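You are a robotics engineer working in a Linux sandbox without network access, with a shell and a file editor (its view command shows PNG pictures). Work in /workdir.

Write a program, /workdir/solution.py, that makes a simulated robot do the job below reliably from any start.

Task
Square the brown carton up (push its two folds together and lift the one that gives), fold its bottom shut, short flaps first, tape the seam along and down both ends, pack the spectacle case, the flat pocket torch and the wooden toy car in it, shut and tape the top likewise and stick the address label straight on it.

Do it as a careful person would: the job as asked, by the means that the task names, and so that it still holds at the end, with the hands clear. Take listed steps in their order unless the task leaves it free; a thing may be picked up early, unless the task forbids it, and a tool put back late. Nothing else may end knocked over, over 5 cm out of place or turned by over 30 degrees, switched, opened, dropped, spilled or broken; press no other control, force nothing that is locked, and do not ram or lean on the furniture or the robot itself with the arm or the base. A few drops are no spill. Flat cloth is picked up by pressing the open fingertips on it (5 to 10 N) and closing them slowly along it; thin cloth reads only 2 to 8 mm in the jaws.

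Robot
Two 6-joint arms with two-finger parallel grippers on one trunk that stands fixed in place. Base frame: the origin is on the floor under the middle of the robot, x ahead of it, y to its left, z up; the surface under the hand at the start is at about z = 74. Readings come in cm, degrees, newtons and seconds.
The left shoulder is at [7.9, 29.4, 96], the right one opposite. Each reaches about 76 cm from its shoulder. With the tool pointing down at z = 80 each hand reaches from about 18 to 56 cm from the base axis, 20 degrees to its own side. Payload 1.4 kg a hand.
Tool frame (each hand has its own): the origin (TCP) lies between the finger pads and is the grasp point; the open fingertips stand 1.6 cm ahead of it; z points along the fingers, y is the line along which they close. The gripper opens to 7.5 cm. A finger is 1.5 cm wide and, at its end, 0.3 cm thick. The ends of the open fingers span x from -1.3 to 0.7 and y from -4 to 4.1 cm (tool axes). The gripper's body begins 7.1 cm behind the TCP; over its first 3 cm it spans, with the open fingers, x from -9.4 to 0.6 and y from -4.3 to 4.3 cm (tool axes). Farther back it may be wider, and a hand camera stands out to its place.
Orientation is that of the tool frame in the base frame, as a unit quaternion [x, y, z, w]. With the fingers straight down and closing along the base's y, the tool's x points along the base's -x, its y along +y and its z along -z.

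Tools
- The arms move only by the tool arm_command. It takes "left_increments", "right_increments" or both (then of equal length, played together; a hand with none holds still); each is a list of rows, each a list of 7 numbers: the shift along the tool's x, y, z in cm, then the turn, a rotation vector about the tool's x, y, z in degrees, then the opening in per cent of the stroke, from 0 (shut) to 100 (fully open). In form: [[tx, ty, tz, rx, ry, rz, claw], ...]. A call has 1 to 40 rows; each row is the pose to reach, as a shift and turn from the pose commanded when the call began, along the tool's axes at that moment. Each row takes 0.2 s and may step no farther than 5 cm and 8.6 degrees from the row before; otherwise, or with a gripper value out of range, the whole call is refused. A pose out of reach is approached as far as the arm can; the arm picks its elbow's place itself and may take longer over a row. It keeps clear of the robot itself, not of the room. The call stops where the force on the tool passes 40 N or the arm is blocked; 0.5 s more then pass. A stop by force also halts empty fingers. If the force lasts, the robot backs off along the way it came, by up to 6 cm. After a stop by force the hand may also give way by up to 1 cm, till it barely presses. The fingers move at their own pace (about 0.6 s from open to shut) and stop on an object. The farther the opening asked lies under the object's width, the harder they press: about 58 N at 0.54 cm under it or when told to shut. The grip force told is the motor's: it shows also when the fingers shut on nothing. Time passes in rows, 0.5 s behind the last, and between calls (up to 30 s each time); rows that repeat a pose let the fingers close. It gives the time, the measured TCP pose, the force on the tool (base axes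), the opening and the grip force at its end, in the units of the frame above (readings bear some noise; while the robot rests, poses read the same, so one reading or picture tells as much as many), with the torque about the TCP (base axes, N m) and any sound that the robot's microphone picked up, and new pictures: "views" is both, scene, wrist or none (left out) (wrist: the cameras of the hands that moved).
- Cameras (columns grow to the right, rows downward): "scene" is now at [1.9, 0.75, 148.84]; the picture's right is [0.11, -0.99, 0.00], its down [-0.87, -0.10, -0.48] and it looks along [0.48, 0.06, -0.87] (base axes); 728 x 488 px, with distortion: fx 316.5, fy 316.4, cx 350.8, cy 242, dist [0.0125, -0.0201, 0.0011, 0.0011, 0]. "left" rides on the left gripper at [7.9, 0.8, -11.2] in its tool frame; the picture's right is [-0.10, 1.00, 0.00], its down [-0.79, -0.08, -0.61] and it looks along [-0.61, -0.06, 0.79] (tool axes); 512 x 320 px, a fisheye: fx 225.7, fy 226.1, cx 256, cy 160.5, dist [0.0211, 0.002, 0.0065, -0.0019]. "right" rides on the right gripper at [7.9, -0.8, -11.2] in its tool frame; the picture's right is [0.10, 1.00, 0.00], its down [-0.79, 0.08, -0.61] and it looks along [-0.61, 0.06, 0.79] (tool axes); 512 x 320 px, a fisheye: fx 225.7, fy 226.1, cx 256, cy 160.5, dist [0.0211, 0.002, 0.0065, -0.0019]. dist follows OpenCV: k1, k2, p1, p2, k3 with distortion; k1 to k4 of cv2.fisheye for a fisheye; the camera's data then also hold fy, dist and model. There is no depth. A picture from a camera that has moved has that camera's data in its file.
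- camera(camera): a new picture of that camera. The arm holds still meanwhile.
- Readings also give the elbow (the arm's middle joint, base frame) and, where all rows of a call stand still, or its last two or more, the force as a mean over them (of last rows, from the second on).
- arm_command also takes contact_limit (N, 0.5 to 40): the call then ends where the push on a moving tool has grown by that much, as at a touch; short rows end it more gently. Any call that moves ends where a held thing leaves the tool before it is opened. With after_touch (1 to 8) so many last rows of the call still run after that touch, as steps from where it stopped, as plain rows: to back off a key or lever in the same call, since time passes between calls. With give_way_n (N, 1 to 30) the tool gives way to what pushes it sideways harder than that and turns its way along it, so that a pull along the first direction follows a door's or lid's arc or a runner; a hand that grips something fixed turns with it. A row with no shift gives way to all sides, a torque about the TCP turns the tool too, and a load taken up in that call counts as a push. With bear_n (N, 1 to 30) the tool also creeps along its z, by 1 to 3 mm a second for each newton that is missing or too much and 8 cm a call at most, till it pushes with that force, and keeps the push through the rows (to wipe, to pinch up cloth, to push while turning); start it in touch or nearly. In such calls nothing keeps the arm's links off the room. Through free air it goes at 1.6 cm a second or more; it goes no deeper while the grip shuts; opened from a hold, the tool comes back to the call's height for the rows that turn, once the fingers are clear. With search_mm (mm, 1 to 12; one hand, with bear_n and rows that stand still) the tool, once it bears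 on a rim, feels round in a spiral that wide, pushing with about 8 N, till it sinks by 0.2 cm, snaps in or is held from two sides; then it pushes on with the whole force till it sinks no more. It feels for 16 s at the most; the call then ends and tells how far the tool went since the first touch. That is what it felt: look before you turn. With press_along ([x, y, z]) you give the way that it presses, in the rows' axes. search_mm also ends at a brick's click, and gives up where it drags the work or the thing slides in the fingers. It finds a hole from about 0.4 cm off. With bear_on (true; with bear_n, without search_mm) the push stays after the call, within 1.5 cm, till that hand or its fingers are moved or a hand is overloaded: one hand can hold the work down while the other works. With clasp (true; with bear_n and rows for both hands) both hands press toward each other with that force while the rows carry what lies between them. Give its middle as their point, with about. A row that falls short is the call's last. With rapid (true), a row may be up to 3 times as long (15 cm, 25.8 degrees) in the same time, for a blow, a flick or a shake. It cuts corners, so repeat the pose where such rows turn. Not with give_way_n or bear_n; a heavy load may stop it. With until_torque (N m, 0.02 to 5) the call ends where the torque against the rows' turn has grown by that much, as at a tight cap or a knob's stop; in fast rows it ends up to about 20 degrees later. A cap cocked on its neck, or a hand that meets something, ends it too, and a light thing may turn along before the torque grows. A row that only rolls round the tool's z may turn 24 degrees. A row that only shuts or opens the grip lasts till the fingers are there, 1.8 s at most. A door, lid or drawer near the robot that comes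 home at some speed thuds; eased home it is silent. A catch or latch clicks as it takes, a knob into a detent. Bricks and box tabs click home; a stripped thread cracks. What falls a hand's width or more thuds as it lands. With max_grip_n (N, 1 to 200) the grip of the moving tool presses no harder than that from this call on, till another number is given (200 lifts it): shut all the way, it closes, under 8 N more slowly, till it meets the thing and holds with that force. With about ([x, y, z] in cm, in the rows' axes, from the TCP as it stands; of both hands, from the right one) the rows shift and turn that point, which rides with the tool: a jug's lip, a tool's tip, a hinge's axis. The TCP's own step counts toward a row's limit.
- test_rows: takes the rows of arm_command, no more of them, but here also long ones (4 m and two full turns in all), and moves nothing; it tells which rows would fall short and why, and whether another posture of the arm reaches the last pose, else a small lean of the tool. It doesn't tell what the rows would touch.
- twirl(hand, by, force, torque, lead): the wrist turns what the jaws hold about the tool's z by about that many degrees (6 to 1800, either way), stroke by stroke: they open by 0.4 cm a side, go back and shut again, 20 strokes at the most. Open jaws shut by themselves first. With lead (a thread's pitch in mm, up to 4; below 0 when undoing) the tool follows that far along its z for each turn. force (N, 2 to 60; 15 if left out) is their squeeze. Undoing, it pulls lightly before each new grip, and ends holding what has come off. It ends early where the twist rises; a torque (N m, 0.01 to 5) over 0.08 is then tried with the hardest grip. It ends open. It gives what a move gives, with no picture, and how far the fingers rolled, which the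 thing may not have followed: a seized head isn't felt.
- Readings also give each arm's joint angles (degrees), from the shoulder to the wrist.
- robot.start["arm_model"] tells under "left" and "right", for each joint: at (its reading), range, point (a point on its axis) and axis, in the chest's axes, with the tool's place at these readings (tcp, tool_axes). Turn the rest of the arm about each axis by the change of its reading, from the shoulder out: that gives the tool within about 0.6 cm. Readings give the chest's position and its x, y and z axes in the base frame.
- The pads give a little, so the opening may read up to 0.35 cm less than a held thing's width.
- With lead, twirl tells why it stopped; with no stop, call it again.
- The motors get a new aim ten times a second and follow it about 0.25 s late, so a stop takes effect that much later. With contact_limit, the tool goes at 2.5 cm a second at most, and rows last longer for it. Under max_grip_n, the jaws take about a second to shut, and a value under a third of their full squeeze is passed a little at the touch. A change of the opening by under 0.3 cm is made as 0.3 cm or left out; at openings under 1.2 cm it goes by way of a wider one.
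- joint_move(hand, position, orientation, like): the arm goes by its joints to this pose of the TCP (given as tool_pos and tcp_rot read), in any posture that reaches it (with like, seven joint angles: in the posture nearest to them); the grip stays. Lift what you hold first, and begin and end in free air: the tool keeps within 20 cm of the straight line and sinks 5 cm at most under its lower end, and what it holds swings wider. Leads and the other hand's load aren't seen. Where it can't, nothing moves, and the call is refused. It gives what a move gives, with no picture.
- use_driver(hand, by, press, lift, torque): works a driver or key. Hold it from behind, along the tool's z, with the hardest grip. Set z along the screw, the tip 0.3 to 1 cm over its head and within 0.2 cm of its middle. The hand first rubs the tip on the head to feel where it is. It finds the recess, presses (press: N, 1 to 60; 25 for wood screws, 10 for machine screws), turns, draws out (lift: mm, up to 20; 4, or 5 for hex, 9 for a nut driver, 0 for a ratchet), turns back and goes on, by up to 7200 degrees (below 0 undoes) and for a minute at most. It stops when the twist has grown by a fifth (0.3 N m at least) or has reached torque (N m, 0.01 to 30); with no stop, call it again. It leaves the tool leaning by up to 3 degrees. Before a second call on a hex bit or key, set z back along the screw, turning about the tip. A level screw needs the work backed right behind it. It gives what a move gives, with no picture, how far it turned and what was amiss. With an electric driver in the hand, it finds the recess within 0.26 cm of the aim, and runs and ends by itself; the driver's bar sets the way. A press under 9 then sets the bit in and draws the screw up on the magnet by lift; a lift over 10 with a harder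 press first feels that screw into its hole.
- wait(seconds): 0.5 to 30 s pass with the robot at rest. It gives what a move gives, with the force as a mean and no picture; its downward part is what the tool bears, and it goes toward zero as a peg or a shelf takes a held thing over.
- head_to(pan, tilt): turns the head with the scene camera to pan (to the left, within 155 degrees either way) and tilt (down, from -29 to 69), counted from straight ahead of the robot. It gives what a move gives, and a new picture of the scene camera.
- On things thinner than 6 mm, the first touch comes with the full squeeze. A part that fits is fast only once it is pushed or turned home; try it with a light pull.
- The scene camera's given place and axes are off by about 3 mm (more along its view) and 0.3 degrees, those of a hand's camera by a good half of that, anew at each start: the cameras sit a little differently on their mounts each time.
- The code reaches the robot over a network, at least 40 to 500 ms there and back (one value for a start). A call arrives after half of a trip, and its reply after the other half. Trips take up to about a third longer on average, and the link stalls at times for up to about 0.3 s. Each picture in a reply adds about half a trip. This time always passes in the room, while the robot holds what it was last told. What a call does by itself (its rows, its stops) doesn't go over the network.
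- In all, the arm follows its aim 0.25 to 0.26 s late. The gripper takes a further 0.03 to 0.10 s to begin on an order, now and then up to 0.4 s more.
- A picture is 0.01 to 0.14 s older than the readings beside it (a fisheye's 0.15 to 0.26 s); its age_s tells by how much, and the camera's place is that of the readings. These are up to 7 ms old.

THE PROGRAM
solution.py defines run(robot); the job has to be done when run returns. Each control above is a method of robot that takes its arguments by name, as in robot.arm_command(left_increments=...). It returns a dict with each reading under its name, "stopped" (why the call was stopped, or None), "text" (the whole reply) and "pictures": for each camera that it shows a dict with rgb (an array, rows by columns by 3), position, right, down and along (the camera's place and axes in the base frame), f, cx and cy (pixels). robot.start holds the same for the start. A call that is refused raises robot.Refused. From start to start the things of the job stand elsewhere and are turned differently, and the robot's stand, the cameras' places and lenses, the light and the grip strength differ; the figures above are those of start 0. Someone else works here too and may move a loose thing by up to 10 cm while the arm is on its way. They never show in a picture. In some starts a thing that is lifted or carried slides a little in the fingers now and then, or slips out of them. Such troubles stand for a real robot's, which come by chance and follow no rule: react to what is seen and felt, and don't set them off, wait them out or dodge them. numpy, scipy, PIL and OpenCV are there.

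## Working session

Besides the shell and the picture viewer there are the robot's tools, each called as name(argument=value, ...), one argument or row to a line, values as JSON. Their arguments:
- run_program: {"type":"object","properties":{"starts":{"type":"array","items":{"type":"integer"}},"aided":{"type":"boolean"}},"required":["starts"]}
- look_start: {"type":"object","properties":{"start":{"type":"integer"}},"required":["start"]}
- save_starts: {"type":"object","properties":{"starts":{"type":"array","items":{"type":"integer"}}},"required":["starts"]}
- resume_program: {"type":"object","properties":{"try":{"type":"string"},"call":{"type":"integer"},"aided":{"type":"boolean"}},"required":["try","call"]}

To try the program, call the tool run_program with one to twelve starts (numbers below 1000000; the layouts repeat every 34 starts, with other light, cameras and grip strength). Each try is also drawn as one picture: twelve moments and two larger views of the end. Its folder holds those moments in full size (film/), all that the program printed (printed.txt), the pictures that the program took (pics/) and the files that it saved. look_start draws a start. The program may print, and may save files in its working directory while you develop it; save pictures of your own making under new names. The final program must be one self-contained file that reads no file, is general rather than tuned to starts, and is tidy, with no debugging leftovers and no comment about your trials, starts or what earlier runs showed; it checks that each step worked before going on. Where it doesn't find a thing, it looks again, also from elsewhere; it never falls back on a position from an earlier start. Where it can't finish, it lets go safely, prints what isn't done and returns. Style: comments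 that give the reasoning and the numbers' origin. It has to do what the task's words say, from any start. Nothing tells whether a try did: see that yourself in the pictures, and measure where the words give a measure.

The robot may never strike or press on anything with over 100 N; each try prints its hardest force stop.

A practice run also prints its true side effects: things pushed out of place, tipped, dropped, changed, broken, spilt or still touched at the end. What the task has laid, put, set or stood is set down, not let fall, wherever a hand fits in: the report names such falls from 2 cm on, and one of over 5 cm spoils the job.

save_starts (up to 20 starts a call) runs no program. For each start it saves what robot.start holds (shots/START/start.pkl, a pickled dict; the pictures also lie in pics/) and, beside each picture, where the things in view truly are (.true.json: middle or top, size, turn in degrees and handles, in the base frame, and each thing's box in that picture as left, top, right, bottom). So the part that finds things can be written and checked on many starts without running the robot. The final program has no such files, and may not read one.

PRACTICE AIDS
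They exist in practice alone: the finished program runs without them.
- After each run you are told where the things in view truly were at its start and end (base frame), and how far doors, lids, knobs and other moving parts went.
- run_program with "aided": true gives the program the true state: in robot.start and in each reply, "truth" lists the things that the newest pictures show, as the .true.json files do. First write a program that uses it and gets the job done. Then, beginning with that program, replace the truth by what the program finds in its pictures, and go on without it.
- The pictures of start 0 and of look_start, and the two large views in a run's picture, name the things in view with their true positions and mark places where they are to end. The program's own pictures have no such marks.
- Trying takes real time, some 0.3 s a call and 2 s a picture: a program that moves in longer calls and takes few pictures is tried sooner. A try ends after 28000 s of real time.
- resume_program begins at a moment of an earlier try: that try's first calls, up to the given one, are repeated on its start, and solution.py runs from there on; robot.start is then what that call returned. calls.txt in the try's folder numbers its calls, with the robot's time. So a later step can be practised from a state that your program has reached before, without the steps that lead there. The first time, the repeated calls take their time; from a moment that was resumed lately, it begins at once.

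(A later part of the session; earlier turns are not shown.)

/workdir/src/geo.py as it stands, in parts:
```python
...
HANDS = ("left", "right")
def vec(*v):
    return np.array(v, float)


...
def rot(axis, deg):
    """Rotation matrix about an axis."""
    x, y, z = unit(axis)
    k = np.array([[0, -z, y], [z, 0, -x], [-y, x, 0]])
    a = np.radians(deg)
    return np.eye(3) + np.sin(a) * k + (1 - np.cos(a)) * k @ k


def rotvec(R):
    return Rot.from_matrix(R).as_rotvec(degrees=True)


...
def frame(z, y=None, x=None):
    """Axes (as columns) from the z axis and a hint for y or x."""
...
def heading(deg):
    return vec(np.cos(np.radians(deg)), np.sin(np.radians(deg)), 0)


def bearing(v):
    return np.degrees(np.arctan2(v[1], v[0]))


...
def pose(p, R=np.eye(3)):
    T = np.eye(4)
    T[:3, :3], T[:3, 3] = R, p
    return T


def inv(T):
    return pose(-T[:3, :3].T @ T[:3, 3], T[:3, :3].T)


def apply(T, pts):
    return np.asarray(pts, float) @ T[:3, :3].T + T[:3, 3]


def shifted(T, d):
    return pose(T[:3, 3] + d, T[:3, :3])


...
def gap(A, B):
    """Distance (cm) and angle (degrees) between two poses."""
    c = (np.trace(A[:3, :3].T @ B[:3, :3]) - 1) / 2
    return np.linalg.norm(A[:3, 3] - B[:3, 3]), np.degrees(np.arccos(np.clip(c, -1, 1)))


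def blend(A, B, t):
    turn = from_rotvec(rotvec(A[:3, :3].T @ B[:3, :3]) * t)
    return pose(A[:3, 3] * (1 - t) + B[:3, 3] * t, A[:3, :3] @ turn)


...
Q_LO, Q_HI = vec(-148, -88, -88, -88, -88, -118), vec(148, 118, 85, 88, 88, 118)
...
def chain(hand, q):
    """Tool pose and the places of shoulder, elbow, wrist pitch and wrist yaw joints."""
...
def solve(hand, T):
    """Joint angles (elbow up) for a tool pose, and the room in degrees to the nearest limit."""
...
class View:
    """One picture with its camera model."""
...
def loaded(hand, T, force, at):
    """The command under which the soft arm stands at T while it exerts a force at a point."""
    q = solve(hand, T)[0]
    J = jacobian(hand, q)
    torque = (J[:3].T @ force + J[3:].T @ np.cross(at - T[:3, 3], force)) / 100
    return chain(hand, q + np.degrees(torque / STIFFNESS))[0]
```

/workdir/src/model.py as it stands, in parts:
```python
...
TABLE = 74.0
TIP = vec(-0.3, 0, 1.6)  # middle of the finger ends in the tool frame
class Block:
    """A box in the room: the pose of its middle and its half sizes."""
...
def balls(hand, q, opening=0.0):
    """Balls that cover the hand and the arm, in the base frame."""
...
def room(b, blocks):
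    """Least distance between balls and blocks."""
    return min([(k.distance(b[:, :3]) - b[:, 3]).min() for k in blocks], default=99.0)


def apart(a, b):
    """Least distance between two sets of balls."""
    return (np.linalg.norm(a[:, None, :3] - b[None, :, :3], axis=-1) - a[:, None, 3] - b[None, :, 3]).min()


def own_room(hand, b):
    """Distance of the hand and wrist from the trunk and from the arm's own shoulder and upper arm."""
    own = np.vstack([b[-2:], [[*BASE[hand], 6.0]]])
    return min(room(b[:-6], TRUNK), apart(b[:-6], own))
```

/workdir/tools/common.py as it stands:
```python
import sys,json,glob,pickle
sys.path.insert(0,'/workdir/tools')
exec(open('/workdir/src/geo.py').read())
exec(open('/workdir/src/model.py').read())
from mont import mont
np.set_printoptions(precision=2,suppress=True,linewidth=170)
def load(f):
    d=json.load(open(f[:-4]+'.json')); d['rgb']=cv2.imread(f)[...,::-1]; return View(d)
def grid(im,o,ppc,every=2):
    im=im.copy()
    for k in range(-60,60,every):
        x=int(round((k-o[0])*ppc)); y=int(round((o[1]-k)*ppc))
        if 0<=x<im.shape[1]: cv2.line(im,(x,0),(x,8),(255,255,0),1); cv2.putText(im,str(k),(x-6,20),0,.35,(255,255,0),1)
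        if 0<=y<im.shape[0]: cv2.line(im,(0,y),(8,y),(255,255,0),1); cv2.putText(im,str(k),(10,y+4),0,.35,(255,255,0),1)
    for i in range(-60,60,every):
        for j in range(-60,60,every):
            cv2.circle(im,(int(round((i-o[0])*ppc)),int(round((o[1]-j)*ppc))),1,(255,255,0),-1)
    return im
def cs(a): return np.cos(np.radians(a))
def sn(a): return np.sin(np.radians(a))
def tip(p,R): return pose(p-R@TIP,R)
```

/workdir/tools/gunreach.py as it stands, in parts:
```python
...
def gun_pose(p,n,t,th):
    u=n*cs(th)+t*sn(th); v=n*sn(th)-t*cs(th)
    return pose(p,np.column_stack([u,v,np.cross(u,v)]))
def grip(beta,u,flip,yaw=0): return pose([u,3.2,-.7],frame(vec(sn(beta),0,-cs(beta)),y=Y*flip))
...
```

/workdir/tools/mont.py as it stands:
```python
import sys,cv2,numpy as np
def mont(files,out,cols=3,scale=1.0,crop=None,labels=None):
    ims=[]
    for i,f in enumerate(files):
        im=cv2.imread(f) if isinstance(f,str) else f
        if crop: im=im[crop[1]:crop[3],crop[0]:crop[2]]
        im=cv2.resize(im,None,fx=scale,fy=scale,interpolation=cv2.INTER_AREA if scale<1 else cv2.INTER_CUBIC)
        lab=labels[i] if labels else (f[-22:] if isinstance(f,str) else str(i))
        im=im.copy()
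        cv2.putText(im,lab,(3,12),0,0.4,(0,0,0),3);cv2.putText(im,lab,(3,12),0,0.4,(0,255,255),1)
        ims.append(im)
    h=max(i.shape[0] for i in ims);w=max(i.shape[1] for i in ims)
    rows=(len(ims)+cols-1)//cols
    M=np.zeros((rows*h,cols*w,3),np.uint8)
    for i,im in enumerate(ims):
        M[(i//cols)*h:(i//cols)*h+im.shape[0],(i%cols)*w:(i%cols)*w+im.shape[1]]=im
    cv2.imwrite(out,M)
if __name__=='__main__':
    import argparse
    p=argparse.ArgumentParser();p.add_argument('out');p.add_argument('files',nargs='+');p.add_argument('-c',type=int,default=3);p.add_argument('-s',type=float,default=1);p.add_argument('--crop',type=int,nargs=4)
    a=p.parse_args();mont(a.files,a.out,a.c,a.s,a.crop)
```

```bash
cd /workdir; cat > tools/both.py <<'E'
from gunreach import *
GUN=np.array([[0,0,w,1.3] for w in(-1.7,1.7)]+[[-5,2,w,2] for w in(-1,1)]+[[-10.45+3*cs(a),5.75+3*sn(a),0,2.9] for a in range(0,360,60)]+[[u,3.2,0,2] for u in(-18,-21,-24,-28)])
def ev(gh,c,hd,beta,flip,top,lend,l0=-8,v=False):
    oh='left' if gh=='right' else 'right'
    t=heading(hd); w=np.cross(Z,t); H=grip(beta,-19.5,flip); m=99; S=[]
    for s,dz,l in((-12.6,-5,l0),(-12.6,1.2,l0),(-4,1.2,l0-7),(4,1.2,(l0+lend)/2),(12.6,1.2,lend),(12.6,-5,lend),(12.6,-5,lend+20)):
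        G=gun_pose(vec(*c,top+dz)+s*t,-Z,t,l); q,mm=solve(gh,G@H); b=balls(gh,q,2.2); m=min(m,mm,4*own_room(gh,b))
        S.append(np.vstack([b,np.column_stack([apply(G,GUN[:,:3]),GUN[:,3]])]))
    if m<0: return m,-99,None
    S=np.vstack(S[2:]); best=(-99,None)
    for s,tl,az,ro in itertools.product((-6,0,6),(35,50,65),range(-60,61,20),range(0,360,45)):
        o=rot(Z,az)@-w*sn(tl)+Z*cs(tl); T=tip(vec(*c,top)+s*t-6*w,frame(-o,x=Z)@rot(Z,ro))
        q,mm=solve(oh,T)
        if mm<best[0]: continue
        b=balls(oh,q,0); sc=min(mm,4*apart(b[14:],S),4*own_room(oh,b),10*((b[:,2]-b[:,3])[[2,3,4,5,6,*range(14,27)]].min()-top)+5)
        if sc>best[0]: best=(round(sc),(s,tl,az,ro))
    return round(m),*best
if __name__=='__main__':
  for gh,hds,flip in(('right',(125,135,145,155),-1),('left',(15,30,45,60),-1)):
   for lend in(-50,):
    for c in [(40,-12),(46,-10),(52,-12),(40,-22),(46,-22)]:
        res=[]
        for hd,beta in itertools.product(hds,(10,25)):
            a=ev(gh,c,hd,beta,flip,92.3,lend); b=ev(gh,c,hd,beta,flip,84.5,lend) if a[1]>-50 else a
            res.append((round(min(a[0],a[1],b[0],b[1])),hd,beta,a,b))
        res.sort(key=lambda r:-r[0]); print(gh,lend,c,res[0])
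E
time ./py tools/both.py
```

```text
right -50 (40, -12) (4, 135, 25, (6, 15, (6, 50, 40, 135)), (4, 16, (6, 50, 20, 90)))
right -50 (46, -10) (15, 145, 10, (28, 15, (6, 50, 40, 135)), (15, 16, (6, 50, 20, 90)))
right -50 (52, -12) (15, 145, 10, (24, 15, (6, 50, 40, 135)), (20, 15, (6, 50, 40, 135)))
right -50 (40, -22) (5, 125, 10, (20, 11, (6, 50, 60, 135)), (5, 14, (6, 50, 40, 135)))
right -50 (46, -22) (11, 135, 25, (26, 11, (6, 50, 60, 135)), (16, 11, (6, 50, 60, 135)))
left -50 (40, -12) (21, 45, 10, (44, 21, (-6, 50, -60, 270)), (22, 24, (-6, 50, -40, 270)))
left -50 (46, -10) (21, 45, 10, (25, 21, (-6, 50, -60, 270)), (37, 23, (-6, 50, -40, 270)))
left -50 (52, -12) (4, 60, 10, (5, 4, (-6, 35, -60, 0)), (22, 4, (0, 35, -60, 0)))
left -50 (40, -22) (6, 45, 10, (6, 20, (-6, 50, -60, 270)), (22, 21, (-6, 50, -60, 270)))
left -50 (46, -22) (-99, 15, 10, (np.float64(-72.78006450213795), -99, None), (np.float64(-72.78006450213795), -99, None))
real	0m6.066s
user	0m6.145s
sys	0m0.052s
```

```bash
cd /workdir
cat > src/arms.py <<'E'


# ---------------------------------------------------------------- moving
class Failed(Exception):
    """A step did not work and the job cannot go on."""


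def other(hand):
    return HANDS[hand == "left"]


def cos(deg):
    return np.cos(np.radians(deg))


def sin(deg):
    return np.sin(np.radians(deg))


def tip_at(p, R):
    """The tool pose that has the finger ends at p."""
    return pose(p - R @ TIP, R)


def steps(A, B, step, turn):
    d, a = gap(A, B)
    return max(1, int(np.ceil(max(d / step, a / turn) - 1e-6)))


class Arms:
    """Turns poses in the base frame into rows, and keeps track of what was commanded."""

    def __init__(self, robot):
        self.robot, self.now, self.views = robot, robot.start, {}
        self.note(robot.start)
        self.aim = {h: self.at(h) for h in HANDS}
        self.opening = {h: self.width(h) for h in HANDS}
        self.load = {h: np.zeros((0, 4)) for h in HANDS}  # balls round a held thing, in the tool frame
        self.blocks = {}
        self.random = np.random.default_rng(0)

    def note(self, reply):
        if "left_tool_pos" in reply:
            self.now = reply
        for name, pic in (reply.get("pictures") or {}).items():
            self.views[name] = View(pic)
        return reply

    def call(self, name, **args):
        return self.note(getattr(self.robot, name)(**args))

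    def at(self, hand):
        return pose(self.now[hand + "_tool_pos"], Rot.from_quat(self.now[hand + "_tcp_rot"]).as_matrix())

    def tip(self, hand):
        return apply(self.at(hand), TIP)

    def width(self, hand):
        return self.now[hand + "_grip_width"]

    def force(self, hand):
        return vec(*self.now[hand + "_ft_force"])

    def play(self, paths, **options):
        """One row for each pose. Tells whether the arms got through without a stop."""
        count = max(map(len, paths.values()))
        paths = {h: p + p[-1:] * (count - len(p)) for h, p in paths.items()}
        views = options.pop("views", None)
        for i in range(0, count, 40):
            for h, path in paths.items():
                moves = [inv(self.aim[h]) @ T for T in path[i:i + 40]]
                claw = float(np.clip(self.opening[h] / 0.075, 0, 100))
                options[h + "_increments"] = [[*M[:3, 3].tolist(), *rotvec(M[:3, :3]).tolist(), claw] for M in moves]
            if views and i + 40 >= count:
                options["views"] = views
            reply = self.call("arm_command", **options)
            for h, path in paths.items():
                short = reply["stopped"] or h + " hand out of reach" in reply["text"]
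                self.aim[h] = self.at(h) if short else path[i:i + 40][-1]
            if reply["stopped"]:
                return False
        return True

    def glide(self, left=(), right=(), step=2.5, turn=7, hold=0, **options):
        """Straight moves through the given poses, both hands in step."""
        ways = {h: list(w) for h, w in zip(HANDS, (left, right)) if len(w)}
        paths, last = {h: [] for h in ways}, dict(self.aim)
        for i in range(max(map(len, ways.values()))):
            goals = {h: w[min(i, len(w) - 1)] for h, w in ways.items()}
            n = max(steps(last[h], T, step, turn) for h, T in goals.items())
            for h, T in goals.items():
                paths[h] += [blend(last[h], T, (k + 1) / n) for k in range(n)]
            last = goals
        return self.play({h: p + p[-1:] * hold for h, p in paths.items()}, **options)

    def move(self, hand, *way, **options):
        return self.glide(**{hand: way}, **options)

    def jaws(self, hand, opening, **options):
        self.opening[hand] = opening
        return self.play({hand: [self.aim[hand]] * 3}, **options)

    def shape(self, hand, q, opening=None):
        """Balls round an arm and what it holds."""
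        b = balls(hand, q, self.opening[hand] if opening is None else opening)
        load = self.load[hand]
        if len(load):
            b = np.vstack([np.column_stack([apply(chain(hand, q)[0], load[:, :3]), load[:, 3]]), b])
        return b

    def clearance(self, hand, q, mate=None, skip=()):
        b = self.shape(hand, q)
        blocks = [k for name, ks in self.blocks.items() if name not in skip for k in ks]
        free = min(room(b, blocks), (b[:, 2] - b[:, 3]).min() - TABLE, own_room(hand, b))
        return free if mate is None else min(free, apart(b, mate))

    def route(self, hand, goal):
        """Joint angles along a free way to a pose: straight if possible, else by two random trees."""
        mate = self.shape(other(hand), solve(other(hand), self.at(other(hand)))[0])
        ends = [np.clip(solve(hand, T)[0], Q_LO + 0.5, Q_HI - 0.5) for T in (self.aim[hand], goal)]
        tight = [self.clearance(hand, q, mate) for q in ends]
        places = [chain(hand, q)[0][:3, 3] for q in ends]

        def free(q):
            # 3 cm of room are kept, less close to an end that has less itself.
            p = chain(hand, q)[0][:3, 3]
            need = min([3.0] + [c - 0.3 + 0.15 * np.linalg.norm(p - e) for c, e in zip(tight, places)])
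            return self.clearance(hand, q, mate) > need

        def joined(a, b):
            n = int(np.abs((b - a) * vec(1, 1, 0.8, 0.5, 0.5, 0.4)).max() / 2) + 1
            return all(free(a + (b - a) * k / n) for k in sorted(range(1, n + 1), key=lambda k: -(k & -k)))

        if joined(*ends):
            return ends
        trees = [[(q, None)] for q in ends]
        lo = np.maximum(np.minimum(*ends) - 50, vec(-100, -60, -70, -80, -75, -112))
        hi = np.minimum(np.maximum(*ends) + 50, vec(100, 80, 80, 84, 75, 112))
        for k in range(3000):
            mine, theirs = trees[k % 2], trees[1 - k % 2]
            target = self.random.uniform(lo, hi)
            near = min(mine, key=lambda node: np.linalg.norm(node[0] - target))
            q = near[0] + (target - near[0]) * min(1, 35 / np.linalg.norm(target - near[0]))
            if not joined(near[0], q):
                continue
            mine.append((q, near))
            meet = min(theirs, key=lambda node: np.linalg.norm(node[0] - q))
            if joined(q, meet[0]):
                halves = [[], []]
                for half, node in zip(halves, (mine[-1], meet) if k % 2 == 0 else (meet, mine[-1])):
                    while node:
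                        half.append(node[0])
                        node = node[1]
                way = halves[0][::-1] + halves[1]
                for _ in range(40):
                    i, j = sorted(self.random.choice(len(way) - 1, 2))
                    a, b = (way[n] + (way[n + 1] - way[n]) * self.random.uniform() for n in (i, j))
                    if i < j and joined(a, b):
                        way[i + 1:j + 1] = [a, b]
                return way
        raise Failed("found no free way for the %s arm" % hand)

    def travel(self, hand, goal, step=4.0, turn=8.0, **options):
        """A move through free air, round whatever is known to stand there."""
        way = self.route(hand, goal)
        fine = [chain(hand, a + (b - a) * t)[0] for a, b in zip(way, way[1:])
                for t in np.linspace(0, 1, int(np.abs(b - a).max() * 1.5) + 2)[1:]][:-1] + [goal]
        path, last = [], self.aim[hand]
        for T, after in zip(fine, fine[1:] + [None]):
            if after is None or steps(last, after, step, turn) > 1:
                n = steps(last, T, step, turn)
                path += [blend(last, T, (k + 1) / n) for k in range(n)]
                last = T
        if not self.play({hand: path}, **options):
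            raise Failed("the %s arm ran into something" % hand)
E
cat > src/dbg.py <<'E'

import pickle, json, time, os, sys, itertools, traceback
np.set_printoptions(precision=2, suppress=True, linewidth=170)
VERBOSE=True
TRUTH={}; LOG=[]
_note=Arms.note
def note(s,r):
    if r.get('truth') and (r.get('pictures') or {}).get('scene') is not None:
        for k in [k for k,v in TRUTH.items() if 'now' in v]: del TRUTH[k]
    for t in r.get('truth') or []: TRUTH[t['name'].replace('brown carton ','')]=t
    LOG.append({k:v for k,v in r.items() if k!='pictures'})
    return _note(s,r)
Arms.note=note
_play=Arms.play
def play(s,paths,**k):
    for h,p in paths.items():
        m=min(solve(h,T)[1] for T in p)
        if m<0.5: print('  !! margin',h,round(m,1),solve(h,min(p,key=lambda T:solve(h,T)[1]))[0].round())
    ok=_play(s,paths,**k); r=s.now
    notes=[l for l in r['text'].split('\n') if not any(l.startswith(w) for w in('t:','left_','right_','chest','head pan','left joints allow','right joints allow','stops so far'))]
    for h,p in paths.items():
        M=s.at(h); LOG[-1][h+'_cmd']=p[-1]
        if VERBOSE or not ok or notes: print(f"#{len(LOG)-1} t{r['t']:.0f} {h[0]}",M[:3,3].round(1),'e',(M[:3,3]-p[-1][:3,3]).round(1),round(gap(M,p[-1])[1]),'F',s.force(h).round(),'w',s.width(h),(r['stopped'] or '')[:90],' | '.join(notes)[:140])
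    return ok
Arms.play=play
def state(tag=''):
    t=TRUTH; c=t.get('brown carton',{})
    g=lambda k:round(t[k]['now']) if k in t else '-'
    print('   TRUTH',tag,c.get('centre'),c.get('yaw'),c.get('tilt'),'walls',*[g(k+' wall') for k in('left','back','right')],'bot',*[g(k+' bottom flap') for k in('left','right','front','back')],'top',*[g(k+' top flap') for k in('left','right','front','back')])
def finish():
    pickle.dump(LOG,open('log.pkl','wb')); print(' '*2600)
def true_box():
    """Pose of the carton's middle: x along the seam (to its right wall), z toward its top flaps, from the parts in view."""
    t=TRUTH; S={'left':(-11.17,0),'right':(11.17,0),'back':(0,8.17),'front':(0,-8.17)}
    A=[];B=[]
    for k,(x,y) in S.items():
        if k+' wall' in t: A.append([x,-y,0]); B.append(t[k+' wall']['centre'])
        for e,z in(('top',1),('bottom',-1)):
            n=f'{k} {e} flap'
            if n in t: A.append([x*11/11.17,-y*8/8.17,z*(5.05-(.4 if x else 0))]); B.append(t[n]['pivot'])
    A.append([0,8.17,0]); B.append(t['brown carton']['centre'])
    A=np.array(A,float);B=np.array(B,float)
    R=Rot.align_vectors(B-B.mean(0),A-A.mean(0))[0].as_matrix()
    T=pose(B.mean(0)-R@A.mean(0),R); e=np.abs(apply(T,A)-B).max()
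    if e>.5: print('   true_box misfit',round(e,1),len(A))
    return T
def true_things(A):
    for k in('spectacle case','flat pocket torch','wooden toy car','label feeder','blue tape gun','carton leaflet'):
        if k in TRUTH: t=TRUTH[k]; A.blocks[k]=[Block(pose(t['centre'],rot(Z,t['yaw'])),t['size'])]
def run(robot):
    try: main(robot)
    except Exception: traceback.print_exc(file=sys.stdout)
    finish()
E
cat > build <<'E'
#!/bin/bash
# ./build e9  -> dev solution
cd /workdir; cat src/geo.py src/model.py src/arms.py $(ls src/steps*.py 2>/dev/null) src/dbg.py src/$1.py > solution.py; python3 -m py_compile solution.py
E
chmod +x build
cat > src/e9.py <<'E'
def clasp_pose(h,B,e,hw,al,psi,flip):
    inw=e if h=='left' else -e; f=np.cross(Z,e); d=f*cos(psi)-Z*sin(psi)
    return tip_at(B-inw*hw,frame(inw*cos(al)+d*sin(al),y=flip*np.cross(e,d)))
def main(robot):
    A=Arms(robot); A.opening={'left':7.5,'right':7.5}
    A.call('camera',camera='scene'); state(); true_things(A); print(list(A.blocks))
    B=true_box(); print(B)
    A.blocks['box']=[Block(B,(22.7,16.7,26))]
    c=B[:3,3]; yaw=bearing(B[:3,0]); hw=11.35
    way=[(vec(c[0],c[1],82.4),yaw,0),(vec(c[0]+1,c[1]+1,86),-85,5),(vec(43,-12,91),-90,35),(vec(45,-12,91.5),-90,70),(vec(45,-12,89),-90,90),(vec(45,-12,87),-90,90)]
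    P={}
    for h in HANDS:
        best=[]
        for al,psi,flip in itertools.product((15,25,35,42,48),range(-45,46,15),(1,-1)):
            m=99; inw=1 if h=='left' else -1
            for p,y,d in way:
                T=clasp_pose(h,p,heading(y),hw,al,psi+d,flip); q,mm=solve(h,T); b=balls(h,q,7.5)
                w=((p-b[:,:3])@heading(y)*inw-hw-b[:,3])[[2,3,4,5,6,*range(14,27)]].min()
                m=min(m,mm,5*A.clearance(h,q,skip=['box']),15*w+3)
            best.append((m,al,psi,flip))
        P[h]=max(best); print(h,P[h])
    def T(h,w,out=0,F=0):
        p,y,d=w; _,al,psi,flip=P[h]; e=heading(y); inw=e if h=='left' else -e
        T=clasp_pose(h,p,e,hw+out,al,psi+d,flip)
        return loaded(h,T,F*inw,apply(T,TIP))
    for h in HANDS: A.travel(h,T(h,way[0],3))
    A.glide(*[[T(h,way[0]),T(h,way[0],F=5)] for h in HANDS],step=1,hold=1,views='scene'); state()
    for w in way[1:]:
        A.glide(*[[T(h,w,F=5)] for h in HANDS],step=1.5,turn=5,views='scene'); state()
    A.glide(*[[T(h,way[-1],3)] for h in HANDS],step=1,hold=2,views='scene'); state(); print(true_box())
E
./build e9; cat runs/016_start0/calls.txt | tail -2
```

```text
33 56.2 s arm_command
34 60.8 s arm_command
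```

resume_program(
  try="016_start0",
  call=34,
  aided=true,
)

```text
start 0: the program ran to its end; ended at 79 s after 10 calls; force stops 2, the hardest at 48 N; side effects: lost carton back top is still touched; lost carton front top is still touched; lost carton does not stay where it was left; picture: runs/017_start0/film.png
truly, at the start (base frame, cm): brown carton middle [37.0, -12.0, 74.2], turned -90.0 degrees; spectacle case middle [32.8, 26.2, 75.7], turned -44.0 degrees; brown carton inside top [32.5, -12.0, 82.3], turned -90.0 degrees; flat pocket torch middle [51.1, 25.9, 75.5], turned 157.0 degrees; wooden toy car middle [27.4, 6.9, 75.9], turned -165.0 degrees; address label middle [56.5, 13.0, 81.5], turned -90.0 degrees; brown carton left bottom flap middle [28.3, -9.0, 74.8], turned to 0.0 degrees (shut 90.0, open 0.0); brown carton front bottom flap middle [27.9, -12.0, 74.2], turned to 0.0 degrees (shut 90.0, open 0.0); brown carton left wall middle [37.0, -9.0, 74.8], turned to 2.0 degrees (shut 90.0, open 0.0); brown carton back bottom flap middle [27.9, -28.0, 75.1], turned to 0.0 degrees (shut 90.0, open 0.0); label feeder middle [59.1, 13.0, 77.7], turned -90.0 degrees; brown carton left top flap middle [45.7, -9.0, 74.8], turned to 0.0 degrees (shut 90.0, open 0.0); brown carton back wall middle [37.0, -28.0, 75.1], turned to 178.0 degrees (shut 90.0, open 0.0); brown carton front top flap middle [46.1, -12.0, 74.2], turned to 0.0 degrees (shut 90.0, open 0.0); brown carton back top flap middle [46.1, -28.0, 75.1], turned to 0.0 degrees (shut 90.0, open 0.0)
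truly, at the end (base frame, cm): brown carton middle [42.6, -18.4, 81.3], turned -86.0 degrees; spectacle case middle [32.8, 26.2, 75.7], turned -44.0 degrees; brown carton inside top [37.9, -13.4, 87.6], turned -86.0 degrees; flat pocket torch middle [51.1, 25.9, 75.5], turned 157.0 degrees; wooden toy car middle [27.4, 6.9, 75.9], turned -165.0 degrees; address label middle [56.5, 13.0, 81.5], turned -90.0 degrees; brown carton back wall middle [41.9, -3.7, 88.3], turned to 64.9 degrees (shut 90.0, open 0.0); brown carton right wall middle [42.8, -19.5, 92.0], turned to 115.1 degrees (shut 90.0, open 0.0); brown carton right top flap middle [51.5, -19.1, 91.9], turned to 0.0 degrees (shut 90.0, open 0.0); brown carton back top flap middle [51.0, -3.3, 88.0], turned to 2.2 degrees (shut 90.0, open 0.0); brown carton left wall middle [41.6, -2.6, 77.5], turned to 115.1 degrees (shut 90.0, open 0.0); brown carton left top flap middle [50.4, -2.1, 77.5], turned to 1.1 degrees (shut 90.0, open 0.0); brown carton front top flap middle [51.7, -17.9, 81.1], turned to -0.1 degrees (shut 90.0, open 0.0); brown carton back bottom flap middle [32.7, -4.2, 88.4], turned to 0.1 degrees (shut 90.0, open 0.0); brown carton right bottom flap middle [34.0, -20.0, 92.1], turned to -0.0 degrees (shut 90.0, open 0.0); brown carton left bottom flap middle [32.9, -3.0, 77.7], turned to 0.0 degrees (shut 90.0, open 0.0)
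truly, parts that move: brown carton left bottom flap turns from 90 (shut) to 0 (open) degrees: 0 at the start, 0 to 0 on the way, 0 at the end; brown carton front bottom flap turns from 90 (shut) to 0 (open) degrees: 0 at the start, 0 to 0.2 on the way, 0.2 at the end; brown carton left wall turns from 90 (shut) to 0 (open) degrees: 2 at the start, 2 to 135 on the way, 115.1 at the end; brown carton back bottom flap turns from 90 (shut) to 0 (open) degrees: 0 at the start, 0 to 0.1 on the way, 0.1 at the end; brown carton left top flap turns from 90 (shut) to 0 (open) degrees: 0 at the start, 0 to 1.4 on the way, 1.1 at the end; brown carton back wall turns from 90 (shut) to 0 (open) degrees: 178 at the start, 45 to 178 on the way, 64.9 at the end; brown carton front top flap turns from 90 (shut) to 0 (open) degrees: 0 at the start, -1.3 to 0.4 on the way, -0.1 at the end; brown carton back top flap turns from 90 (shut) to 0 (open) degrees: 0 at the start, 0 to 3.9 on the way, 2.2 at the end
```

```bash
cd /workdir; ./show; d=$(./last); ./py tools/mont.py view/m.png $(ls $d/pics/*scene.png | tail -6) -c 3 -s 0.9 --crop 130 40 580 340
```

```text
   TRUTH  [40.3, -15.8, 74.2] -80.0 0 walls 89 91 89 bot 0 0 - 0 top 1 0 - 0
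['spectacle case', 'flat pocket torch', 'wooden toy car', 'label feeder']
[[  0.17  -0.     0.98  40.34]
 [ -0.98   0.     0.17 -15.84]
 [ -0.    -1.     0.    82.39]
 [  0.     0.     0.     1.  ]]
left (np.float64(15.259908217234752), 25, 45, 1)
right (np.float64(4.77422394398252), 48, 15, 1)
#2 t65 l [37.4 -0.3 82.7] e [ 0.1 -0.1 -0. ] 1 F [1. 0. 2.] w 7.5  
#3 t68 r [ 41.6 -30.8  82.8] e [-0.1  0.3  0. ] 0 F [-0.  1. -0.] w 7.5  
#4 t69 l [37.8 -3.3 82.8] e [ 0.2  0.8 -0.9] 2 F [-1.  2.  1.] w 7.5  
#4 t69 r [ 41.  -27.7  82.9] e [ 0.4 -0.2 -0.1] 2 F [ 2. -2. -1.] w 7.5  
   TRUTH  [41.0, -14.6, 76.5] -74.0 12 walls 70 110 70 bot 0 0 0 0 top 1 0 - 0
#5 t71 l [39.8 -2.7 87. ] e [ 0.1  0.1 -0.2] 0 F [ 0.  1. -2.] w 7.5  
#5 t71 r [ 40.6 -26.5  86.8] e [0.1 0.1 0.1] 1 F [ 1. -1. -2.] w 7.5  
   TRUTH  [40.7, -14.1, 78.3] -77.0 22 walls 61 119 61 bot 0 0 0 0 top 1 0 - 0
#6 t73 l [42.7  0.4 92. ] e [-0.1  0.1 -0.1] 0 F [-3.  0. -1.] w 7.5  
#6 t73 r [ 41.7 -23.6  92.5] e [0.  0.  0.1] 1 F [-0. -1. -1.] w 7.5  
   TRUTH  [41.4, -13.4, 81.7] -85.0 42 walls 60 120 60 bot 0 0 0 0 top 1 0 - 0
#7 t75 l [45.2  0.4 92.2] e [ 0.1  0.1 -0.1] 1 F [-4.  0. -0.] w 7.5  
#7 t75 r [ 44.8 -23.5  93.7] e [0.  0.1 0.3] 1 F [-1.  0. -0.] w 7.5  
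   TRUTH  [42.2, -16.1, 83.4] -95.0 58 walls 71 109 71 bot 0 0 - 0 top 1 0 0 0
#8 t76 l [45.2  0.9 92.3] e [-0.   0.5  2.6] 5 F [-2. 15. 16.] w 7.41  
#8 t76 r [ 46.8 -23.2  93.6] e [1.4 0.3 2.7] 9 F [  1. -11.  15.] w 7.5  
   TRUTH  [43.1, -17.0, 83.4] -85.0 57 walls 76 104 76 bot 0 0 - 0 top 1 0 0 2
#9 t78 l [45.1  1.3 91.6] e [-0.2  0.9  3.8] 8 F [ 0. 26. 26.] w 7.35  
#9 t78 r [ 46.6 -22.9  93.3] e [1.3 0.6 4.4] 12 F [  1. -20.  26.] w 7.5  
   TRUTH  [43.1, -17.0, 83.5] -84.0 58 walls 78 102 78 bot 0 0 - 0 top 1 0 -1 4
#10 t79 l [44.7  4.4 87.5] e [-0.5  0.5  0.2] 3 F [-2.  5.  4.] w 7.47  
#10 t79 r [ 46.5 -27.2  89.6] e [1.1 0.  1.2] 5 F [  3. -10.  10.] w 7.5  
   TRUTH  [42.6, -18.4, 81.3] -86.0 40 walls 115 65 115 bot 0 0 0 0 top 1 0 - 2
   true_box misfit 2.2 11
[[  0.06   0.03   1.    42.2 ]
 [ -0.67  -0.74   0.06 -10.92]
 [  0.74  -0.67  -0.03  84.59]
 [  0.     0.     0.     1.  ]]
```

View /workdir/view/m.png

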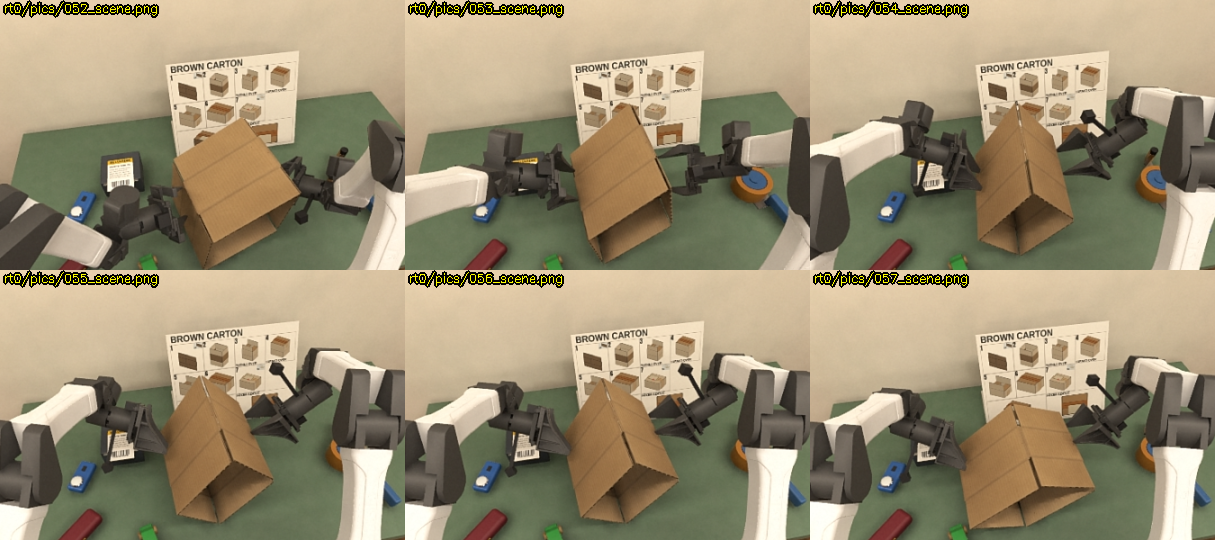

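```bash
cd /workdir; d=$(./last); ls $d/film $d/pics | grep -v json | tail -22 | tr '\n' ' '; ./py tools/mont.py view/m.png $d/pics/050_scene.png $d/pics/051_scene.png -c 2 -s 1.8 --crop 200 90 560 320; ./py - <<'E'
from common import *
import os
L=pickle.load(open(os.popen('./last').read().strip()+'/log.pkl','rb'))
for i in (3,4):
  for h in HANDS:
    T=pose(L[i][h+'_tool_pos'],Rot.from_quat(L[i][h+'_tcp_rot']).as_matrix())
    print(i,h,apply(T,[[-.3,4,1.6],[-.3,-4,1.6],[8.2,0,-11.8],[-9.4,4,-4.5],[-9.4,-4,-4.5]]).round(1).tolist())
for t in L[4]['truth']:
    if 'carton' in t['name']: print(t['name'][13:],t.get('centre'),t.get('now'))
E
```

```text
01_43s.png 02_54s.png 03_61s.png 04_61s.png 05_68s.png 06_71s.png 07_73s.png 08_75s.png 09_76s.png 10_79s.png 11_79s.png  /workdir/runs/017_start0/pics: 046_scene.png 047_scene.png 051_scene.png 052_scene.png 053_scene.png 054_scene.png 055_scene.png 056_scene.png 057_scene.png 3 left [[40.7, -1.3, 85.1], [35.1, -2.3, 79.5], [36.4, 13.9, 80.9], [32.9, -1.0, 92.8], [27.3, -2.0, 87.2]]
3 right [[43.8, -29.5, 86.3], [41.7, -29.9, 78.6], [28.3, -35.0, 86.5], [47.2, -40.0, 85.9], [45.1, -40.3, 78.1]]
4 left [[41.1, -4.3, 85.3], [35.5, -5.3, 79.6], [37.2, 11.0, 81.0], [33.2, -3.9, 92.9], [27.7, -4.9, 87.3]]
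4 right [[43.1, -26.5, 86.4], [41.1, -26.8, 78.6], [27.7, -32.0, 86.6], [46.6, -36.9, 85.9], [44.5, -37.2, 78.1]]
 [41.0, -14.6, 76.5] None
inside None None
left wall [38.3, -5.1, 82.3] 70.1
right wall [44.3, -26.1, 86.9] 70.1
right bottom flap [35.9, -28.5, 86.9] -0.0
left top flap [46.7, -2.8, 82.3] 1.3
left bottom flap [29.9, -7.5, 82.3] 0.0
right top flap [52.7, -23.7, 86.9] 0.0
back wall [41.6, -16.6, 92.7] 109.9
front bottom flap [32.2, -17.1, 76.5] 0.2
back bottom flap [32.8, -19.1, 92.7] 0.1
back top flap [50.4, -14.1, 92.7] 0.1[ WARN:0@0.012] global loadsave.cpp:275 findDecoder imread_('/workdir/runs/017_start0/pics/050_scene.png'): can't open/read file: check file path/integrity
Traceback (most recent call last):
  File "/workdir/tools/mont.py", line 21, in <module>
    a=p.parse_args();mont(a.files,a.out,a.c,a.s,a.crop)
                     ~~~~^^^^^^^^^^^^^^^^^^^^^^^^^^^^^^
  File "/workdir/tools/mont.py", line 6, in mont
    if crop: im=im[crop[1]:crop[3],crop[0]:crop[2]]
                ~~^^^^^^^^^^^^^^^^^^^^^^^^^^^^^^^^^
TypeError: 'NoneType' object is not subscriptable
```

View /workdir/view/m.png

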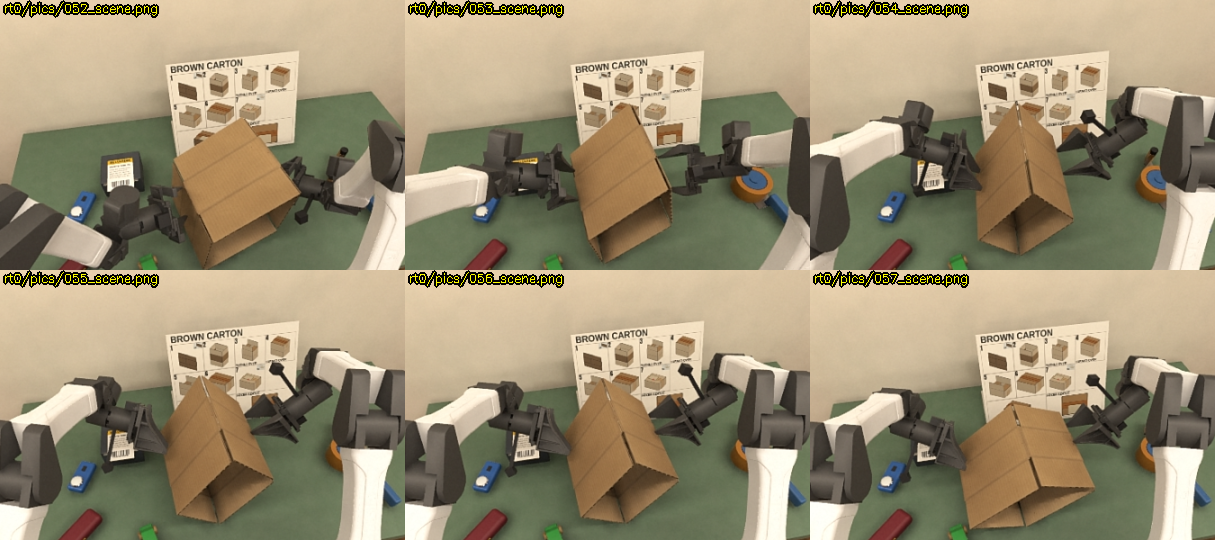

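```bash
cd /workdir
cat >> src/arms.py <<'E'

    def rate(self, hand, way, opening=None, skip=(), extra=(), floor=-99.0):
        """The least room along a way, in cm; 5 degrees to a joint's limit count as 1 cm."""
        blocks = [k for name, ks in self.blocks.items() if name not in skip for k in ks]
        solved = [solve(hand, T) for T in way]
        worst = min(margin for _, margin in solved) / 5
        for q, _ in solved:
            if worst <= floor:
                break
            b = self.shape(hand, q, opening)
            # The finger ends are meant to touch; what lies behind them may come close, if it must.
            rest = np.delete(b, len(self.load[hand]) + np.array([0, 1, 7, 8]), 0)
            near = min(room(rest, extra), (rest[:, 2] - rest[:, 3]).min() - TABLE)
            worst = min(worst, room(b, blocks), own_room(hand, b), 2.5 * near)
        return worst

    def choose(self, hand, make, choices, cost=None, enough=4.0, **rating):
        """Of the ways that make() gives for the choices, the one with the most room: (room, choice, way)."""
        best = (-99.0, None, None)
        for choice in itertools.product(*choices):
            price = cost(*choice) if cost else 0
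            if enough - price > best[0]:
                way = make(*choice)
                score = min(enough, self.rate(hand, way, floor=best[0] + price, **rating)) - price
                if score > best[0]:
                    best = (score, choice, way)
        return best
E
sed -i '1i import itertools\n' src/geo.py
cat > src/e10.py <<'E'
def panels(B,up,which='walls long short'):
    """B: x seam, z = open side considered (up=+1 top flaps)"""
    out=[]
    for s in(1,-1):
        if 'walls' in which: out+=[Block(B@pose([s*11.17,0,0]),(.35,16.7,10.1)),Block(B@pose([0,s*8.17,0]),(22.7,.35,10.1))]
        if 'long' in which: out+=[Block(B@pose([0,s*8.17,up*9.05]),(22,.35,8))]
        if 'short' in which: out+=[Block(B@pose([s*11.17,0,up*8.65]),(.35,15.5,8))]
    return out
def upright(B):
    """same box with z up and x to the right"""
    x=B[:3,0]*(1 if B[1,0]<0 else -1)
    return pose(B[:3,3],frame(Z,x=x))
def main(robot):
    A=Arms(robot); A.opening={'left':0,'right':7.5}
    A.call('camera',camera='scene'); true_things(A); B=true_box()
    A.blocks['box']=[Block(B,(22.7,16.7,26))]
    r,a=B[:3,0],B[:3,2]; H=B[:3,3]-5.05*a+8.1*Z
    goal=vec(42,-13,92.2); gr=heading(-95); ga=np.cross(Z,gr); Hg=goal+8.1*ga
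    def make(p,dl,flip,s):
        def at(Hh,rr,pp,back=0):
            aa=np.cross(Z,rr); z0=aa*cos(pp)-Z*sin(pp); z=z0*cos(dl)+rr*sin(dl)
            return pose(Hh+s*rr-5.8*z0-back*z,frame(z,y=flip*np.cross(z0,rr)))
        T=at(H,r,p); low=-Z*5.8*sin(p)*.6
        return [shifted(at(H,r,p,6),low),shifted(T,low),T,at(H+4*Z+3*a,r,p+15),at(Hg+5.5*Z-6*ga,gr,70),at(Hg+5*Z-3*ga,gr,85),at(Hg+2.5*Z-ga,gr,88),at(Hg,gr,88)]
    res={h:A.choose(h,make,[(10,20,30,40),range(-45,46,15),(1,-1),(0,)],cost=lambda p,d,f,s:p*.02+abs(d)*.01,skip=['box'],opening=7.5) for h in HANDS}
    print({h:v[:2] for h,v in res.items()})
    h=max(res,key=lambda h:res[h][0]); W=res[h][2]
    A.opening[h]=7.5
    A.travel(h,W[0]); A.move(h,*W[1:3],step=1.5,views='scene'); A.jaws(h,0,views='scene'); state('pinched')
    for T in W[3:]:
        A.move(h,T,step=1.5,turn=5,hold=1,views='scene'); state()
    A.jaws(h,4); A.move(h,W[-1]@pose([0,0,-5]),views='scene'); state('free'); print(true_box())
E
./build e10
```

```text
(no output)
```

resume_program(
  try="016_start0",
  call=34,
  aided=true,
)

```text
start 0: the program ran to its end; ended at 78 s after 11 calls; force stops 0; side effects: none; picture: runs/018_start0/film.png
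truly, at the start (base frame, cm): brown carton middle [37.0, -12.0, 74.2], turned -90.0 degrees; spectacle case middle [32.8, 26.2, 75.7], turned -44.0 degrees; brown carton inside top [32.5, -12.0, 82.3], turned -90.0 degrees; flat pocket torch middle [51.1, 25.9, 75.5], turned 157.0 degrees; wooden toy car middle [27.4, 6.9, 75.9], turned -165.0 degrees; address label middle [56.5, 13.0, 81.5], turned -90.0 degrees; brown carton left bottom flap middle [28.3, -9.0, 74.8], turned to 0.0 degrees (shut 90.0, open 0.0); brown carton front bottom flap middle [27.9, -12.0, 74.2], turned to 0.0 degrees (shut 90.0, open 0.0); brown carton left wall middle [37.0, -9.0, 74.8], turned to 2.0 degrees (shut 90.0, open 0.0); brown carton back bottom flap middle [27.9, -28.0, 75.1], turned to 0.0 degrees (shut 90.0, open 0.0); label feeder middle [59.1, 13.0, 77.7], turned -90.0 degrees; brown carton left top flap middle [45.7, -9.0, 74.8], turned to 0.0 degrees (shut 90.0, open 0.0); brown carton back wall middle [37.0, -28.0, 75.1], turned to 178.0 degrees (shut 90.0, open 0.0); brown carton front top flap middle [46.1, -12.0, 74.2], turned to 0.0 degrees (shut 90.0, open 0.0); brown carton back top flap middle [46.1, -28.0, 75.1], turned to 0.0 degrees (shut 90.0, open 0.0)
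truly, at the end (base frame, cm): brown carton middle [45.9, -13.4, 74.2], turned -79.0 degrees; spectacle case middle [32.8, 26.2, 75.7], turned -44.0 degrees; flat pocket torch middle [51.1, 25.9, 75.5], turned 157.0 degrees; wooden toy car middle [27.4, 6.9, 75.9], turned -165.0 degrees; address label middle [56.5, 13.0, 81.5], turned -90.0 degrees; brown carton back wall middle [46.2, -14.7, 90.5], turned to 94.6 degrees (shut 90.0, open 0.0); brown carton back top flap middle [55.1, -12.9, 90.5], turned to 0.1 degrees (shut 90.0, open 0.0); brown carton back bottom flap middle [37.2, -16.4, 90.5], turned to -0.6 degrees (shut 90.0, open 0.0); brown carton left wall middle [43.9, -3.1, 82.4], turned to 85.4 degrees (shut 90.0, open 0.0); brown carton left bottom flap middle [35.3, -4.8, 82.4], turned to 0.0 degrees (shut 90.0, open 0.0); brown carton right bottom flap middle [39.6, -26.8, 82.3], turned to -0.7 degrees (shut 90.0, open 0.0); brown carton left top flap middle [52.5, -1.5, 82.4], turned to 1.3 degrees (shut 90.0, open 0.0); label feeder middle [59.1, 13.0, 77.7], turned -90.0 degrees; brown carton front bottom flap middle [37.0, -15.2, 74.2], turned to 0.3 degrees (shut 90.0, open 0.0); carton leaflet middle [74.9, -26.0, 87.3], turned -90.0 degrees
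truly, parts that move: brown carton left bottom flap turns from 90 (shut) to 0 (open) degrees: 0 at the start, 0 to 0 on the way, 0 at the end; brown carton front bottom flap turns from 90 (shut) to 0 (open) degrees: 0 at the start, 0 to 0.3 on the way, 0.3 at the end; brown carton left wall turns from 90 (shut) to 0 (open) degrees: 2 at the start, 2 to 90.2 on the way, 85.4 at the end; brown carton back bottom flap turns from 90 (shut) to 0 (open) degrees: 0 at the start, -0.6 to 0.1 on the way, -0.6 at the end; brown carton left top flap turns from 90 (shut) to 0 (open) degrees: 0 at the start, 0 to 1.3 on the way, 1.3 at the end; brown carton back wall turns from 90 (shut) to 0 (open) degrees: 178 at the start, 89.8 to 178 on the way, 94.6 at the end; brown carton front top flap turns from 90 (shut) to 0 (open) degrees: 0 at the start, 0 to 1.3 on the way, 1.3 at the end; brown carton back top flap turns from 90 (shut) to 0 (open) degrees: 0 at the start, 0 to 0.1 on the way, 0.1 at the end
```

```bash
cd /workdir; ./show; d=$(./last); ./py tools/mont.py view/m.png $(ls $d/pics/*scene.png | tail -8 | sed '1d;5d') -c 3 -s 0.9 --crop 130 40 580 340
```

```text
{'left': (np.float64(-2.5463589713736097), (10, 45, 1, 0)), 'right': (np.float64(2.005513683903075), (40, -45, -1, 0))}
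#2 t64 r [ 28.5 -22.1  94.7] e [-0.   0.1  0. ] 0 F [ 2. -2.  0.] w 7.5  
#3 t66 r [ 30.8 -17.4  94.3] e [-0.1  0.2  0.1] 0 F [ 0.  0. -1.] w 7.5  
#4 t67 r [ 30.9 -17.4  94.4] e [-0.1  0.2  0.2] 1 F [-0.  0. -1.] w 0.0  
   TRUTH pinched [45.9, -13.4, 74.2] -79.0 0 walls 85 95 85 bot 0 -1 0 -1 top 1 - - 0
#5 t69 r [ 34.8 -16.6  99.6] e [-0.2  0.2  0.4] 1 F [-1. -0. -1.] w 0.0  
   TRUTH  [45.9, -13.4, 74.2] -79.0 0 walls 85 95 85 bot 0 -1 0 -1 top 1 - - 0
#6 t71 r [ 42.  -12.9 103.6] e [-0.1  0.1  0.4] 1 F [-1.  1.  0.] w 0.0  
   TRUTH  [45.9, -13.4, 74.2] -79.0 0 walls 85 95 85 bot 0 -1 - -1 top 1 0 - 0
#7 t73 r [ 46.5 -13.3 103.3] e [-0.1  0.1  0.4] 1 F [-1.  1. -1.] w 0.0  
   TRUTH  [45.9, -13.4, 74.2] -79.0 0 walls 85 95 85 bot 0 -1 - -1 top 1 0 - 0
#8 t74 r [ 48.8 -13.4 100.9] e [-0.1  0.2  0.4] 1 F [-2.  0. -0.] w 0.0  
   TRUTH  [45.9, -13.4, 74.2] -79.0 0 walls 85 95 85 bot 0 -1 - -1 top 1 0 - 0
#9 t75 r [ 49.8 -13.5  98.5] e [-0.1  0.2  0.5] 0 F [-1.  2.  1.] w 0.0  
   TRUTH  [45.9, -13.4, 74.2] -79.0 0 walls 85 95 85 bot 0 -1 - -1 top 1 0 1 0
#10 t77 r [ 49.8 -13.5  98.3] e [-0.1  0.1  0.3] 0 F [0. 0. 0.] w 4.0  
#11 t78 r [ 49.3 -17.  101.6] e [-0.1  0.1  0.1] 0 F [-1.  0. -1.] w 4.0  
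   TRUTH free [45.9, -13.4, 74.2] -79.0 0 walls 85 95 85 bot 0 -1 - -1 top 1 0 - 0
   true_box misfit 0.6 10
[[  0.19  -0.     0.98  46.06]
 [ -0.98   0.02   0.19 -14.13]
 [ -0.02  -1.    -0.    82.38]
 [  0.     0.     0.     1.  ]]
```

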